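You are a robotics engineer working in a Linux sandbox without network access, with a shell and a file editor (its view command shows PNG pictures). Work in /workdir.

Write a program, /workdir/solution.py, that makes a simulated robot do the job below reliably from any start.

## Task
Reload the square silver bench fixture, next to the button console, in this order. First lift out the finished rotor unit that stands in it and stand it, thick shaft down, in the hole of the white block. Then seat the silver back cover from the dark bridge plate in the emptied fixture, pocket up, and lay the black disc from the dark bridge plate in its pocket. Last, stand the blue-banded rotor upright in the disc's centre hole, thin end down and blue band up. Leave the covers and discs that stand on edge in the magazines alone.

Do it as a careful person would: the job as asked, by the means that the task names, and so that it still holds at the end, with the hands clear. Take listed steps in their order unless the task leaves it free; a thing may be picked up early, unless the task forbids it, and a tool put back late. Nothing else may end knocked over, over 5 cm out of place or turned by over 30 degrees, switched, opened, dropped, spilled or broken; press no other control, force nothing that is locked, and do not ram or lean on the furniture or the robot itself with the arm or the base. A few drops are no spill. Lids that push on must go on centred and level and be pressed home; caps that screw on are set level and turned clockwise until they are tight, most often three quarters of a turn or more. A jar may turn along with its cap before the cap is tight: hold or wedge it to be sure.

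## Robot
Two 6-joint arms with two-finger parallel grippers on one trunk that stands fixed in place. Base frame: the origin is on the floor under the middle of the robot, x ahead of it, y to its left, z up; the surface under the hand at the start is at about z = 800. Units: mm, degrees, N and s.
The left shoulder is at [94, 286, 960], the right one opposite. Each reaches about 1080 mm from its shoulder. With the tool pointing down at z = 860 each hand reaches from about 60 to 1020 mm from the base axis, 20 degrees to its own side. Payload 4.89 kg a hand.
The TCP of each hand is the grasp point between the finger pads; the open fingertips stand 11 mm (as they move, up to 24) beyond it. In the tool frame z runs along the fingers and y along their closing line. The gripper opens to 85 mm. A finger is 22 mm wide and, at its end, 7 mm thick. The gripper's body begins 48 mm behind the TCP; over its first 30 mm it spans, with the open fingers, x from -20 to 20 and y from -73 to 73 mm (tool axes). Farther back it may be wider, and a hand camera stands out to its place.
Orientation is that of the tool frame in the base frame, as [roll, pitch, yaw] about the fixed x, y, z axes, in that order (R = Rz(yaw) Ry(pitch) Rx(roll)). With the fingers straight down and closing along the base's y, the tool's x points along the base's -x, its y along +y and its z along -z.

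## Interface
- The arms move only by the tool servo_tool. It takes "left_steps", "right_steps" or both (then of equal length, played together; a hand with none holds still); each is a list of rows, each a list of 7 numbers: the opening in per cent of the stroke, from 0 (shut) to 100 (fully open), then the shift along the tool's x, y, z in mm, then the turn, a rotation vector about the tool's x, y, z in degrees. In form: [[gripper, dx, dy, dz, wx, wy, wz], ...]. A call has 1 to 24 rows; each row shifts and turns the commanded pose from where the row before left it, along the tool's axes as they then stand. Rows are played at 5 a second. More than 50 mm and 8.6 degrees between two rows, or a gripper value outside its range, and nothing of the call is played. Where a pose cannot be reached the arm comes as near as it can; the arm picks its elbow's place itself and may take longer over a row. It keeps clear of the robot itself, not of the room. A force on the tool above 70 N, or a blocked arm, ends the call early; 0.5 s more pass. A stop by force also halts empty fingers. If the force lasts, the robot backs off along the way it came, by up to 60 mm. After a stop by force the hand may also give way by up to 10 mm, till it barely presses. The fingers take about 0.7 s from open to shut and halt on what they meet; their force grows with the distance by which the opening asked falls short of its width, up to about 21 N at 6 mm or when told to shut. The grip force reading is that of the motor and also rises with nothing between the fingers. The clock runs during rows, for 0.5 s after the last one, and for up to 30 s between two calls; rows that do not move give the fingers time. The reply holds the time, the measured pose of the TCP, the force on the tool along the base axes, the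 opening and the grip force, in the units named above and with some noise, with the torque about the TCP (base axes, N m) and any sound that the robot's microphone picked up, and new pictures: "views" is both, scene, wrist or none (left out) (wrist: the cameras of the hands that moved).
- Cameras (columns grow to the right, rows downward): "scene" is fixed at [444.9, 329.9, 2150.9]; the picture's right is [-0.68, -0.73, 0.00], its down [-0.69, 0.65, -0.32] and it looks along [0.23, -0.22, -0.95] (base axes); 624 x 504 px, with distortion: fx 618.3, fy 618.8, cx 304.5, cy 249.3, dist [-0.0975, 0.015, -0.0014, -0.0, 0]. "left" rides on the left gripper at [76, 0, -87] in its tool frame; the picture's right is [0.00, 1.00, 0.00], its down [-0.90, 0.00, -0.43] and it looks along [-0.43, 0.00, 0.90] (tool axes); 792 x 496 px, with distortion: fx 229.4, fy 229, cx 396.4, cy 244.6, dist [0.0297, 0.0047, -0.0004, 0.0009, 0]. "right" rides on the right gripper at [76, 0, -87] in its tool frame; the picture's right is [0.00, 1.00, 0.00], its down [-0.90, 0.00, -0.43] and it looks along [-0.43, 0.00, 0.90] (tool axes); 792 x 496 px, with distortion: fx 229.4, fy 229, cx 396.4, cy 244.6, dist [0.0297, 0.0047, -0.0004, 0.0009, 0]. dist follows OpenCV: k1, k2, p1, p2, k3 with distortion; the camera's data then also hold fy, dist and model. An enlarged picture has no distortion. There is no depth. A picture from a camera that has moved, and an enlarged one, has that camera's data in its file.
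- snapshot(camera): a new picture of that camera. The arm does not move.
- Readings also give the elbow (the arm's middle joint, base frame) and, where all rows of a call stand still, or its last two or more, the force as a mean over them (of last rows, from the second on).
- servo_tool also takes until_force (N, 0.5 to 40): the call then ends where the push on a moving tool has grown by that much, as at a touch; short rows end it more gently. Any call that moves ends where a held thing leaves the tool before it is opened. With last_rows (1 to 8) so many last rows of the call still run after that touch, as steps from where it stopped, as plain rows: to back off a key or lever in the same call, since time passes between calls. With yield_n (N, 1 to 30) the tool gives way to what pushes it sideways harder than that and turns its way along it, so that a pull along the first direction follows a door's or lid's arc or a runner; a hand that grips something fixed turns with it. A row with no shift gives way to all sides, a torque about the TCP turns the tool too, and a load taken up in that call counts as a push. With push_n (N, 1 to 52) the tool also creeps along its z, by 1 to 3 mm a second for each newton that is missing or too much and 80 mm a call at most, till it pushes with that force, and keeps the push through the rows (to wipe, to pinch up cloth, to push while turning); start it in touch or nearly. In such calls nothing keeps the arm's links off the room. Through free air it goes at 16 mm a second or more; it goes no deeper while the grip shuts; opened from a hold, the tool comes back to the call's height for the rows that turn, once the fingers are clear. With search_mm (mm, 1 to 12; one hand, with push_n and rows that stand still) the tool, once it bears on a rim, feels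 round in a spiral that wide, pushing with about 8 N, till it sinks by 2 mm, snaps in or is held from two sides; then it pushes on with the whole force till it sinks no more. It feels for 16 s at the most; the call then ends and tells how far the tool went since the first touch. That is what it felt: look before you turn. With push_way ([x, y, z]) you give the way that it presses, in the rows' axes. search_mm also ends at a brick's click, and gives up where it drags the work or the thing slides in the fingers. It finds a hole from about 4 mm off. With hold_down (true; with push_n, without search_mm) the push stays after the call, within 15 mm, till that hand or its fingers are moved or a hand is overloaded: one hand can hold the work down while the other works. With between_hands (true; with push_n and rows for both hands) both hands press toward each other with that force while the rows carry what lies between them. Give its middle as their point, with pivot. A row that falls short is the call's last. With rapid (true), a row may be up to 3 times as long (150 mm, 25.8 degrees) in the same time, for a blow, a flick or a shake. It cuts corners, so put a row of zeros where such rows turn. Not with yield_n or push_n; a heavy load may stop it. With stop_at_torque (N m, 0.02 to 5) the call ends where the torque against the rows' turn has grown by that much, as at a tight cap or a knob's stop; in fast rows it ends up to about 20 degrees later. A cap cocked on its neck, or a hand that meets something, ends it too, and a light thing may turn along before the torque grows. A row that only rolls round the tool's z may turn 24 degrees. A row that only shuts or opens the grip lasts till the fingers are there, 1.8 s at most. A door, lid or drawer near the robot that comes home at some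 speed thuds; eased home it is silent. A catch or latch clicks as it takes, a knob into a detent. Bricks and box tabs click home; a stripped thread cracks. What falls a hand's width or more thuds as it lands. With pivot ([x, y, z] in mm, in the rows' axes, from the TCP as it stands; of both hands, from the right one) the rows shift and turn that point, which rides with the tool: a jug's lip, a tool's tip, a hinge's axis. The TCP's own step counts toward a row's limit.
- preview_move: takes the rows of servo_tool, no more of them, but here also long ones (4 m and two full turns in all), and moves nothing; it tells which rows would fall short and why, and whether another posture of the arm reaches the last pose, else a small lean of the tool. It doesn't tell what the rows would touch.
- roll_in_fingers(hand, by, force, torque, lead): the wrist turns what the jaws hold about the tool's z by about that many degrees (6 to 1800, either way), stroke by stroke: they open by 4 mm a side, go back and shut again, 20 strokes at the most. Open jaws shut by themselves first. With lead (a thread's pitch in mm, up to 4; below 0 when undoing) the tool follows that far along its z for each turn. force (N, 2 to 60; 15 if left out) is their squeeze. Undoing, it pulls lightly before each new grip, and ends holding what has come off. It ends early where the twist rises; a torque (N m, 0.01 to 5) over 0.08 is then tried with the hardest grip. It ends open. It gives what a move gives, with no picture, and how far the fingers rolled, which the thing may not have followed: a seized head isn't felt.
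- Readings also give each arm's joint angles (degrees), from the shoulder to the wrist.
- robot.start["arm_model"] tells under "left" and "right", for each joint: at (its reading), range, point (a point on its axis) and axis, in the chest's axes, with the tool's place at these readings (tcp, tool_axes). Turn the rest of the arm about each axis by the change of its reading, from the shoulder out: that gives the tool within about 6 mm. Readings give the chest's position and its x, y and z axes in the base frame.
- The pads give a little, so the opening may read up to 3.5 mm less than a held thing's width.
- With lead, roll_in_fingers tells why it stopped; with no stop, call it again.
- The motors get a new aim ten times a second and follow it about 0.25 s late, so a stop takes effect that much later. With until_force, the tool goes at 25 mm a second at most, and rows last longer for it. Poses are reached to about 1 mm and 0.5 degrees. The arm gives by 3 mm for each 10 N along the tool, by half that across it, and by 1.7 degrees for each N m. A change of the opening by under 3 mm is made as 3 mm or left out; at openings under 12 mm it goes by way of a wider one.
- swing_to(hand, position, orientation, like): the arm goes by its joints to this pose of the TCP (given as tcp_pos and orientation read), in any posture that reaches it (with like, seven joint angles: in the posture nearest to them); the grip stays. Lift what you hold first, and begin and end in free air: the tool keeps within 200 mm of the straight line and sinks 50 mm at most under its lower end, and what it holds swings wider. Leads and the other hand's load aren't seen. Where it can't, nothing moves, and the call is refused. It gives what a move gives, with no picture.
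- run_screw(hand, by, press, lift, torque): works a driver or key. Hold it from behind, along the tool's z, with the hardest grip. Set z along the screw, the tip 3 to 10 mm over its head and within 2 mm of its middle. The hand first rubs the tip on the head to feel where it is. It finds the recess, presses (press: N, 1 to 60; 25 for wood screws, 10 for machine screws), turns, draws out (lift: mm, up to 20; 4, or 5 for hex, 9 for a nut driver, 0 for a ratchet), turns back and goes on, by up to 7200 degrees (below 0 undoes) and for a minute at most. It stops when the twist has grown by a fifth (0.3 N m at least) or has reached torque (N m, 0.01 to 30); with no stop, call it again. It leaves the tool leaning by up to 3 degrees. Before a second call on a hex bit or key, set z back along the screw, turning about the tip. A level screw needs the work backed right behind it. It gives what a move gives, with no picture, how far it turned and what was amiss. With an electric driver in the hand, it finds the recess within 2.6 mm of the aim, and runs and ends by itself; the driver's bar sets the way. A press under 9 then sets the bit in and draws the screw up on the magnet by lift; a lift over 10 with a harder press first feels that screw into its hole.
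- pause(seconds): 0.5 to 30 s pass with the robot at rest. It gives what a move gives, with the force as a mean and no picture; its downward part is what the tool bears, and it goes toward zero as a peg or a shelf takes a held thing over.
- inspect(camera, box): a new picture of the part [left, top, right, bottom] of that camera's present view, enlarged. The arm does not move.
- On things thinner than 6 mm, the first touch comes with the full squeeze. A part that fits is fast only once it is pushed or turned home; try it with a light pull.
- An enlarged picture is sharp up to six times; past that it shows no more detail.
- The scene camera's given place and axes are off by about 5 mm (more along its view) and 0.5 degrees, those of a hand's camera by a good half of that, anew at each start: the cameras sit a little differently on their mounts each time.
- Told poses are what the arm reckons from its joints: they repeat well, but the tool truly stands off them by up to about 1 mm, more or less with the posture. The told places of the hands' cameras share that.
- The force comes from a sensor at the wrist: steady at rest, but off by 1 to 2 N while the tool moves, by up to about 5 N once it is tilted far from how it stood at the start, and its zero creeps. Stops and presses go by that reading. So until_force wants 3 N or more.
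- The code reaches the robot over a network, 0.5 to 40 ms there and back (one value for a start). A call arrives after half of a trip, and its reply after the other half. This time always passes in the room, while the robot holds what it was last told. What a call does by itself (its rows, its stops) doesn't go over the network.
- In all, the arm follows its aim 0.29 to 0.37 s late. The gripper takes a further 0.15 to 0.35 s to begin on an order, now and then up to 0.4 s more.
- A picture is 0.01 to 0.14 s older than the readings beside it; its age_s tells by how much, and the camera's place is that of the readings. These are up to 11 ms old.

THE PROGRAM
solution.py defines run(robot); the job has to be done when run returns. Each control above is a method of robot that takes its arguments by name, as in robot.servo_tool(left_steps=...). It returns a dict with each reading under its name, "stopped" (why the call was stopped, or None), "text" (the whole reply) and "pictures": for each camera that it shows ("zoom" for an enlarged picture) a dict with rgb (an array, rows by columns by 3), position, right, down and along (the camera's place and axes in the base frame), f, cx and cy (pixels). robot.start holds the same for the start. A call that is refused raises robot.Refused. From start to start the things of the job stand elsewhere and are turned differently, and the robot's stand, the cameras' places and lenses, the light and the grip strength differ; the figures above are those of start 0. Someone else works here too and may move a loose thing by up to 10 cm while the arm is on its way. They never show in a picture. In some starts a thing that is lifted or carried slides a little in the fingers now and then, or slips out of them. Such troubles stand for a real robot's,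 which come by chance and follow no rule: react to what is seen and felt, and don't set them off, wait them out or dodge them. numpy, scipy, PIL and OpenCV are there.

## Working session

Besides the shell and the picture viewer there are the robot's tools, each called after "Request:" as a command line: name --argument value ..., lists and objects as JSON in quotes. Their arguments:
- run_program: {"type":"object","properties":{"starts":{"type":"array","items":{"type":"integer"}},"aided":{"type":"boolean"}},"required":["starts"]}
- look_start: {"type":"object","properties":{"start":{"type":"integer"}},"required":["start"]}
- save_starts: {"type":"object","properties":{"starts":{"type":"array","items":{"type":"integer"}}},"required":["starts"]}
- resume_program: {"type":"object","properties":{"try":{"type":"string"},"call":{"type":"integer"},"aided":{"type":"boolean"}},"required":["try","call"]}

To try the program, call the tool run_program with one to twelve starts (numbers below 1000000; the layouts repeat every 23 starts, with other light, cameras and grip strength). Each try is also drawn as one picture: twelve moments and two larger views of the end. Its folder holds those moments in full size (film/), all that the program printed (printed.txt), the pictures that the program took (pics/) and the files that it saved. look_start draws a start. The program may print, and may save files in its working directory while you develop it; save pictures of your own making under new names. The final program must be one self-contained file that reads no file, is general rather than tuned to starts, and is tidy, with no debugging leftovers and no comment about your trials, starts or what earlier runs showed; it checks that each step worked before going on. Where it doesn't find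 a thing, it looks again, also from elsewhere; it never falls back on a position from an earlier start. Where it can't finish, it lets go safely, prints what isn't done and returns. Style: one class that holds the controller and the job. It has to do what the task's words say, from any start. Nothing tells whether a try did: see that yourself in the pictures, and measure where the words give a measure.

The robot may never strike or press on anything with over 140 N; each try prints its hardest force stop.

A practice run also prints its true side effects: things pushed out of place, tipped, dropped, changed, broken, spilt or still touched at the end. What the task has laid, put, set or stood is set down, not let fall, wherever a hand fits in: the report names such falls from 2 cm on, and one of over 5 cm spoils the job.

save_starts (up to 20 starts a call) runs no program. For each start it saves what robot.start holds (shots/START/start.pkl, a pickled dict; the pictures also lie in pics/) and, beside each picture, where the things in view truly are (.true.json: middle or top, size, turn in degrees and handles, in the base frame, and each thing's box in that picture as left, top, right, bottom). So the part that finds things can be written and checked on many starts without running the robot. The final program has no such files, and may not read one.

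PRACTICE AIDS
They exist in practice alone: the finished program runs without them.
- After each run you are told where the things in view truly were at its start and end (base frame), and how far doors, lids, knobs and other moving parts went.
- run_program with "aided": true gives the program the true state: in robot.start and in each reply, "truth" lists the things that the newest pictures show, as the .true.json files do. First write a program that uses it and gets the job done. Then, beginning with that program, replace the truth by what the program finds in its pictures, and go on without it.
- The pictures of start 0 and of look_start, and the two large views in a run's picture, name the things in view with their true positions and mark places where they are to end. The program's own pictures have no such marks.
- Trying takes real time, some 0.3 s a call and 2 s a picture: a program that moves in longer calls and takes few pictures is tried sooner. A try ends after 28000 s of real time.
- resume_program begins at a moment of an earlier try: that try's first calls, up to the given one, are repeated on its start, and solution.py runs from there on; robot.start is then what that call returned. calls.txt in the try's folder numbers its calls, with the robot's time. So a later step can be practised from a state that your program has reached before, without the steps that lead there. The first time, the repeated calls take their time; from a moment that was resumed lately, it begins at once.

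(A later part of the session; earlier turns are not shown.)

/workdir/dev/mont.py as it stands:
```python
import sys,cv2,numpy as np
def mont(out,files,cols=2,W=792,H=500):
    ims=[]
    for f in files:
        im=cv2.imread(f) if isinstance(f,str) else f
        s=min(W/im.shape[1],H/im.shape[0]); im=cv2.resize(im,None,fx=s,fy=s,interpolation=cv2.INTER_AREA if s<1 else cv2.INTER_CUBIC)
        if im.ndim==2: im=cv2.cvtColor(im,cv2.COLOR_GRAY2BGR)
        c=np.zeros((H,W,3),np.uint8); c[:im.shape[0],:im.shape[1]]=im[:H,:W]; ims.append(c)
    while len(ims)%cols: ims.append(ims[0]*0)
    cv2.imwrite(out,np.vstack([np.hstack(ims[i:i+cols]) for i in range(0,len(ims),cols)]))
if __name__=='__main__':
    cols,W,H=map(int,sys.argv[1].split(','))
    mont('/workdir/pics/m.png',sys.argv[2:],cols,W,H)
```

```bash
cd /workdir && python3 dev/sm.py 011
```

```text
== 011_start0
  [007] t22 s:wide cover 0.04 at [825.4 -260.4 804.8] err [-178.6 -476.4 -1.2] tilt 0.0/0
  [008] t22 s:wide cover 0.04 at [1120.9 -144.4 804.9] err [116.9 -360.4 -1.1] tilt 0.0/0
  [009] t22 s:wide cover 0.00 at [922.7 -200.5 805. ] err [-81.3 -416.5 -1. ] tilt 0.0/0
  [015] t36 l:wide cover 0.53 at [632.9 34.5 819. ] err [-370.3 -182.3 13. ] tilt 5.2/0
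  [017] t48 r:wide block 0.39 at [901.1 -170.5 790.3] err [12.1 14.5 -15.7] tilt 0.1/None
  [019] t62 r:wide block 0.40 at [899.1 -172.7 792.7] err [10.1 12.3 -13.3] tilt 0.1/None
  [021] t76 r:wide block 0.40 at [899.8 -171.8 792. ] err [10.8 13.2 -14. ] tilt 0.1/None
  [024] t90 r:wide unit 0.48 at [552. 127.2 803. ] err [2.3 2.8 -1. ] tilt 0.4/0
  [025] t90 r:wide cover 0.06 at [665.1 41.8 833.2] err [-337.7 -175. 27.1] tilt 6.7/0
  [026] t90 r:wide cover 0.13 at [657.3 55.1 823.7] err [-343.4 -159.5 17.2] tilt 17.3/0
  PICK unit left [-2.1 65. -0. ]
  slid [0.6 -0.5 -1.3] 2.6 deg
  slid [-0.1 0.1 0.5] 3.2 deg
  slid [0.2 0.5 -0.4] 2.5 deg
  RELEASE unit off seat [1. 5. 0.8] slant 2.6 tool [-64.9 65.1 -0.5] F [1.5, -1.8, -4.6]
  [039] t171 l:wide cover 0.05 at [608.9 10.2 820. ] err [-394.5 -205.8 14. ] tilt 3.3/0
  [040] t171 l:wide cover 0.07 at [615.2 10.9 808.4] err [-382.8 -206.6 0.7] tilt 31.3/0
  [041] t175 l:wide cover 0.23 at [533.6 134.9 831.2] err [-470.2 -81.3 25.2] tilt 1.1/0
  [043] t181 s:wide cover 0.49 at [947.2 -241.5 807.4] err [-56.8 -457.5 1.4] tilt 0.0/0
  [044] t189 r:wide cover 0.88 at [907.3 -214.7 805.4] err [-94.7 -430.4 -0.8] tilt 9.7/0
  [046] t189 r:wide rotor 0.37 at [889.8 -60.9 840.5] err [19.6 3.5 16.3] tilt 88.7/90
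  [047] t189 r:wide rotor 0.37 at [871.3 -62.7 817.1] err [-1. -3.4 6.9] tilt 78.6/90
  PRINT cover: no hand can take it; trying again
  [048] t196 s:wide block 0.57 at [894.8 -185.8 796.6] err [5.8 -0.8 -9.4] tilt 0.1/None
  [049] t196 s:wide rotor 0.28 at [870.4 -62.7 827.9] err [0.2 5.2 6.1] tilt 87.0/90
  [051] t201 r:wide cover 0.00 at [937.2 -208.5 823.4] err [-64.7 -424.4 17.2] tilt 9.7/0
  [052] t201 r:wide cover 0.27 at [902. -215.5 804. ] err [-100.2 -430.9 -2.1] tilt 8.9/0
  PICK cover left [1.5 19.9 0. ]
  RELEASE cover off seat [218.3 44.1 29.1] slant 0.2 tool [0.9 20. 0.3] F [0.6, -1.0, -0.2]
  PRINT cover: it slipped out of the fingers; trying again
  [061] t257 l:wide cover 0.20 at [800.9 184.7 854.6] err [-60.1 -1.8 48.6] tilt 2.6/0
  [062] t257 l:wide cover 0.20 at [794.3 185.1 856.3] err [-62. -1.5 49.3] tilt 22.8/0
  PICK cover left [1. -0.1 0.1]
  RELEASE cover off seat [0.4 -0.3 -0.1] slant 0.4 tool [-0.2 0.6 -0.2] F [0.2, -1.3, -2.0]
  PICK disc left [-15.3 -0. -0. ]
  RELEASE disc off seat [0.4 0.6 8.5] slant 0.3 tool [-15.1 -0. 0.3] F [1.2, -0.8, -2.0]
  [088] t359 l:wide block 0.39 at [890. -196.8 800.2] err [1. -11.8 -5.8] tilt 0.2/None
  PICK rotor right [4.7 20.6 -12.8]
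  RELEASE rotor off seat [317.9 -195. 67.9] slant 90.1 tool [4.6 20.3 -13. ] F [0.3, -1.5, -0.6]
  PRINT rotor: it slipped out of the fingers; trying again
  [092] t408 l:wide rotor 0.17 at [894.5 -80.4 874.1] err [17.3 24.2 48.3] tilt 89.8/90
  [093] t408 l:wide rotor 0.17 at [852.4 -59.5 914.4] err [-33.7 37.7 53.6] tilt 115.7/90
  [096] t425 l:wide block 0.32 at [881.9 -215.5 791.3] err [-7.1 -30.5 -14.7] tilt 0.2/None
  PICK rotor right [4.9 19.2 -25.5]
  RELEASE rotor off seat [319.2 -233.2 70.8] slant 90.2 tool [5. 19.1 -25.6] F [-0.4, -1.3, -1.0]
  PRINT rotor: it slipped out of the fingers; trying again
  [103] t476 r:wide rotor 0.09 at [895.6 -147.6 915.3] err [29.1 -27.8 90.3] tilt 89.3/90
  [104] t476 r:wide rotor 0.13 at [878.1 -122.3 921.1] err [0.2 -32.7 59.1] tilt 116.8/90
  [105] t484 s:wide rotor 0.25 at [991.7 -140.1 824.6] err [-19.4 17.3 -0.1] tilt 89.1/90
  [113] t498 r:wide rotor 0.27 at [996.7 -272.4 830.6] err [39. -82.3 2.7] tilt 91.4/90
  [114] t498 r:wide rotor 0.42 at [964.4 -273.6 793.6] err [34.5 -87.3 -10.5] tilt 74.1/90
  [115] t506 r:wide rotor 0.08 at [946.2 -243.5 816.4] err [16. -57.4 12.8] tilt 73.8/90
  [116] t506 r:wide rotor 0.07 at [1006. -299.3 844.8] err [60.1 -108.8 10. ] tilt 96.3/90
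  [117] t513 r:wide rotor 0.19 at [1073.1 -191.8 826.3] err [59.3 -38.4 0.7] tilt 89.7/90
  PRINT rotor: no hand can take it; trying again
  [129] t545 l:wide block 0.26 at [882.8 -211.4 794.1] err [-4.2 -23.4 -11.9] tilt 0.1/None
  PRINT rotor: no hand can take it; trying again
  [135] t563 l:wide block 0.36 at [885.5 -197. 801.9] err [-1.5 -9. -4.1] tilt 0.2/None
  PRINT rotor: no hand can take it; trying again
  [141] t579 l:wide block 0.27 at [883.4 -208.8 795.4] err [-3.6 -20.8 -10.6] tilt 0.2/None
  PRINT rotor: no hand can take it; trying again
  [147] t599 l:wide block 0.26 at [881.3 -219.5 789.2] err [-5.7 -31.5 -16.8] tilt 0.2/None
  PRINT rotor: no hand can take it; trying again
  [153] t617 l:wide block 0.37 at [885.7 -197.4 801.6] err [-1.3 -9.4 -4.4] tilt 0.2/None
  PRINT rotor: no hand can take it; trying again
  [159] t636 l:wide block 0.35 at [885.1 -198.6 801. ] err [-1.9 -10.6 -5. ] tilt 0.2/None
  PRINT rotor: no hand can take it; trying again
  [165] t656 l:wide block 0.28 at [884.3 -204.7 797.6] err [-2.7 -16.7 -8.4] tilt 0.2/None
  PRINT rotor: no hand can take it; trying again
  [171] t674 l:wide block 0.37 at [885.7 -197.2 801.6] err [-1.3 -9.2 -4.4] tilt 0.2/None
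  PRINT rotor: no hand can take it; trying again
  [177] t692 l:wide block 0.33 at [884.9 -200.9 799.9] err [-2.1 -12.9 -6.1] tilt 0.2/None
  PRINT rotor: no hand can take it; trying again
  PRINT Not done (the rotor would not go in): rotor into disc
  REAL 1459 s
== 011_start5
  PICK unit right [32.9 65. -0. ]
  [017] t91 r:held unit 0.38 at [1102.3 -228.8 815.1] err [7.4 4.3 3.1] tilt 0.6/0
  slid [-6.7 -0. 6.2] 0.6 deg
  RELEASE unit off seat [8.5 3. 3.7] slant 0.6 tool [28. 65.4 -0.5] F [-0.5, 1.1, -4.0]
  PICK cover left [33.1 43.9 0.2]
  slid [-0.1 0. 0.3] 1.6 deg
  RELEASE cover off seat [0.4 -0.3 -0.2] slant 1.4 tool [0.6 45.2 0.1] F [-1.3, -0.1, -2.4]
  PICK disc left [-14.9 4. -0. ]
  RELEASE disc off seat [-0.2 -0.4 8.7] slant 0.3 tool [-14.5 4.8 -0. ] F [-0.3, -0.4, -0.2]
  PICK rotor left [9.1 36.1 -14.9]
  RELEASE rotor off seat [78. 180.4 1.9] slant 89.8 tool [-0.1 36.8 0.1] F [-0.5, -0.1, -6.1]
  PICK rotor left [-0.2 -25. 0. ]
  RELEASE rotor off seat [-1.5 0. 0.4] slant 0.7 tool [0.5 65.6 -0.2] F [-0.5, -0.3, -5.1]
  PRINT Done: the unit stands in the block; cover, disc and rotor are in the fixture.
  REAL 652 s
== 011_start7
  [009] t34 r:wide block 0.41 at [963.1 -270.8 800.9] err [1.1 -0.8 -5.1] tilt 0.2/None
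  PICK unit right [25.7 65. -0. ]
  slid [1.4 -0.4 -2. ] 0.2 deg
  [019] t97 r:held unit 0.34 at [958.6 -271.9 810.9] err [-1.6 -1.2 -1.1] tilt 1.4/0
  slid [1.5 0.2 -1.3] 2.0 deg
  RELEASE unit off seat [-3.2 -1.2 -1. ] slant 1.4 tool [30.4 64.7 -0.6] F [0.5, 0.5, -8.3]
  [020] t106 r:wide unit 0.56 at [969.1 -270.5 811.3] err [7.9 -0.2 -0.8] tilt 0.6/0
  PICK cover left [2.3 32. 0. ]
  [027] t129 l:exact cover 0.03 at [1030.4 184.7 803.8] err [69.4 42.7 -2.2] tilt 0.0/0
  PRINT cover: it has been moved; trying again
  [031] t142 l:wide cover 0.09 at [1065.4 148.1 829.9] err [105.3 6.2 23.8] tilt 4.4/0
  [032] t142 l:wide cover 0.21 at [1041.2 158. 833.3] err [84.9 15.6 26.4] tilt 22.7/0
  PICK cover left [-84.9 24. -0.2]
  RELEASE cover off seat [0.7 0. -0.7] slant 0.2 tool [-90. 24.3 -0.2] F [-0.2, 0.7, -1.9]
  PICK disc left [-0. 4. 0.]
  [050] t227 l:wide cover 0.53 at [550.2 74.8 822.6] err [-0.5 -0.2 2.6] tilt 1.3/0
  RELEASE disc off seat [1.2 0.3 9.2] slant 0.2 tool [0. 4.4 -0.5] F [-0.2, -0.3, -1.9]
  PICK rotor right [2.7 12.8 -12.3]
  RELEASE rotor off seat [79.2 99.8 1.9] slant 89.9 tool [-0.2 13.3 -0.3] F [-1.3, -0.6, -5.0]
  PICK rotor left [-0.3 -34.9 -0. ]
  RELEASE rotor off seat [-0.2 0.7 0.1] slant 0.2 tool [0. 55. -0.3] F [2.8, -1.4, -4.1]
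  PRINT Done: the unit stands in the block; cover, disc and rotor are in the fixture.
  REAL 809 s
```

View /workdir/runs/011_start0/film.png

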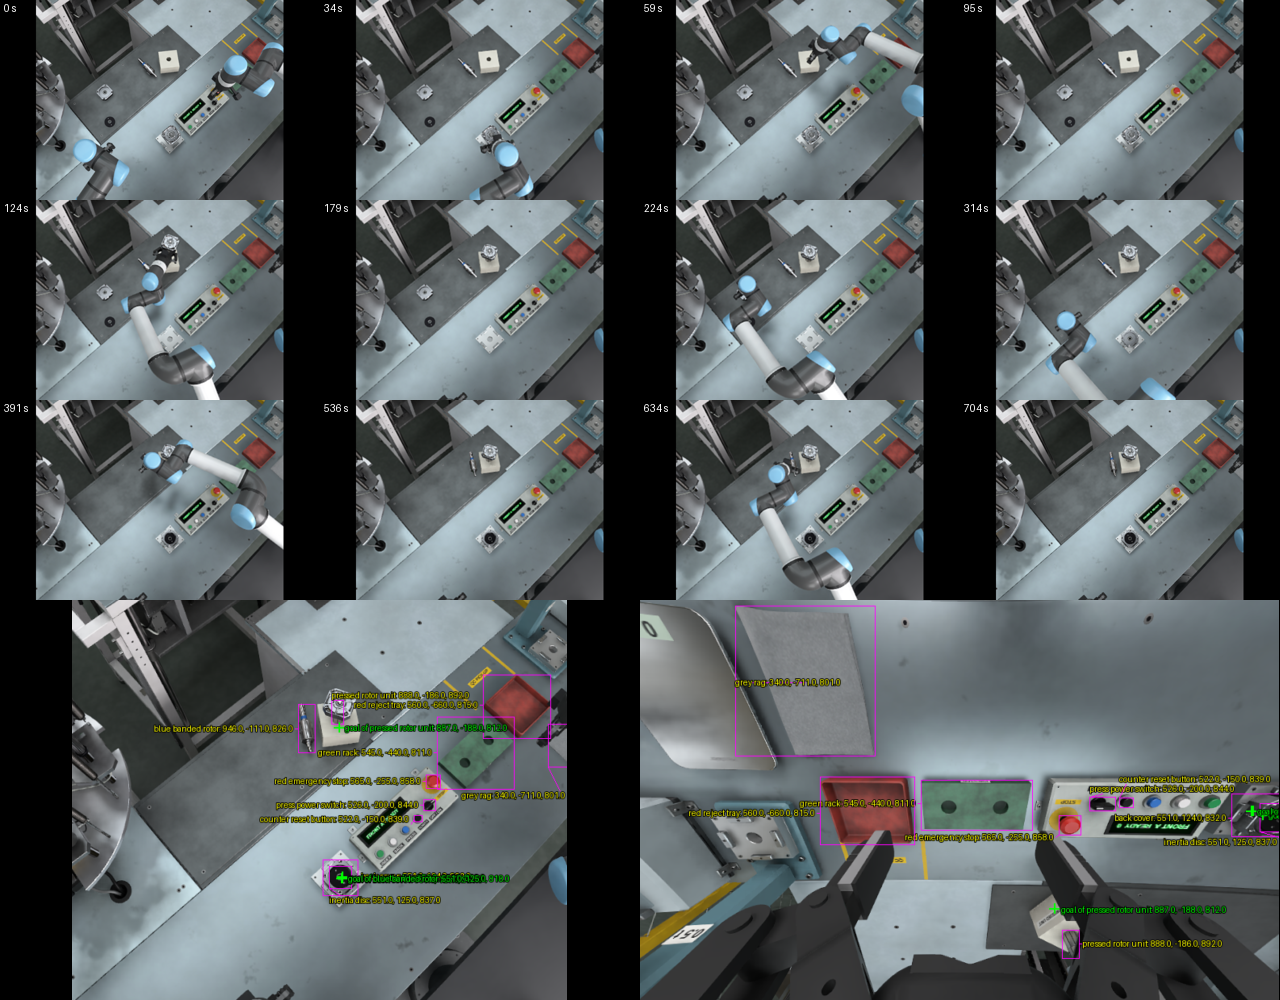

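```bash
cd /workdir && R=runs/011_start0; grep -n -m 14 -E "search scene (cover|unit)|\[00[3-9]\]" $R/log.txt | cut -c1-130; python3 dev/mont.py 4,400,300 $R/m015.jpg $R/m017.jpg $R/m043.jpg $R/m044.jpg $R/m046.jpg $R/m105.jpg $R/m114.jpg $R/m128.jpg runs/011_start5/m017.jpg runs/011_start7/m020.jpg runs/011_start7/m050.jpg $R/m007.jpg
```

```text
3:  search scene unit [ 590. -220.] ['0.23 [ 522. -100.]'] 0.3s
4:  search scene unit [590. 260.] ['0.48 [554. 128.]'] 0.4s
5:  search scene unit [ 970. -220.] ['0.19 [906. -56.]'] 0.3s
6:  search scene unit [970. 260.] ['0.28 [950. 228.]'] 0.3s
7:  [003] t12 s:wide capped 0.68 at [555.4 128.8 804.5] err [5.4 3.8 0.5] tilt 0.0/0 (0.2s)
8:  [004] t18 l:wide fixture 0.57 at [550.8 125.3 800.1] err [0.7 0.3 0.1] tilt 0.3/None (0.4s)
13:  [005] t22 s:wide block 0.88 at [ 895.2 -186.2  795.3] err [  6.2  -1.2 -10.7] tilt 0.1/None (0.2s)
18:  [006] t22 s:wide rotor 0.53 at [874.4 -68.5 821.8] err [ 4.3  0.9 -4.8] tilt 90.4/90 (0.2s)
19:  search scene cover [ 542.7 -194.7] ['0.28 [531.   1.]'] 0.3s
20:  search scene cover [539.8 285.2] ['0.41 [568. 105.]'] 0.3s
21:  search scene cover [ 922.7 -192.5] ['0.60 [ 799. -248.]'] 0.1s
22:  search scene cover [919.8 287.5] ['0.48 [1008.  216.]'] 0.3s
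23:  [007] t22 s:wide cover 0.04 at [ 825.4 -260.4  804.8] err [-178.6 -476.4   -1.2] tilt 0.0/0 (0.3s)
24:  [008] t22 s:wide cover 0.04 at [1120.9 -144.4  804.9] err [ 116.9 -360.4   -1.1] tilt 0.0/0 (0.3s)
```

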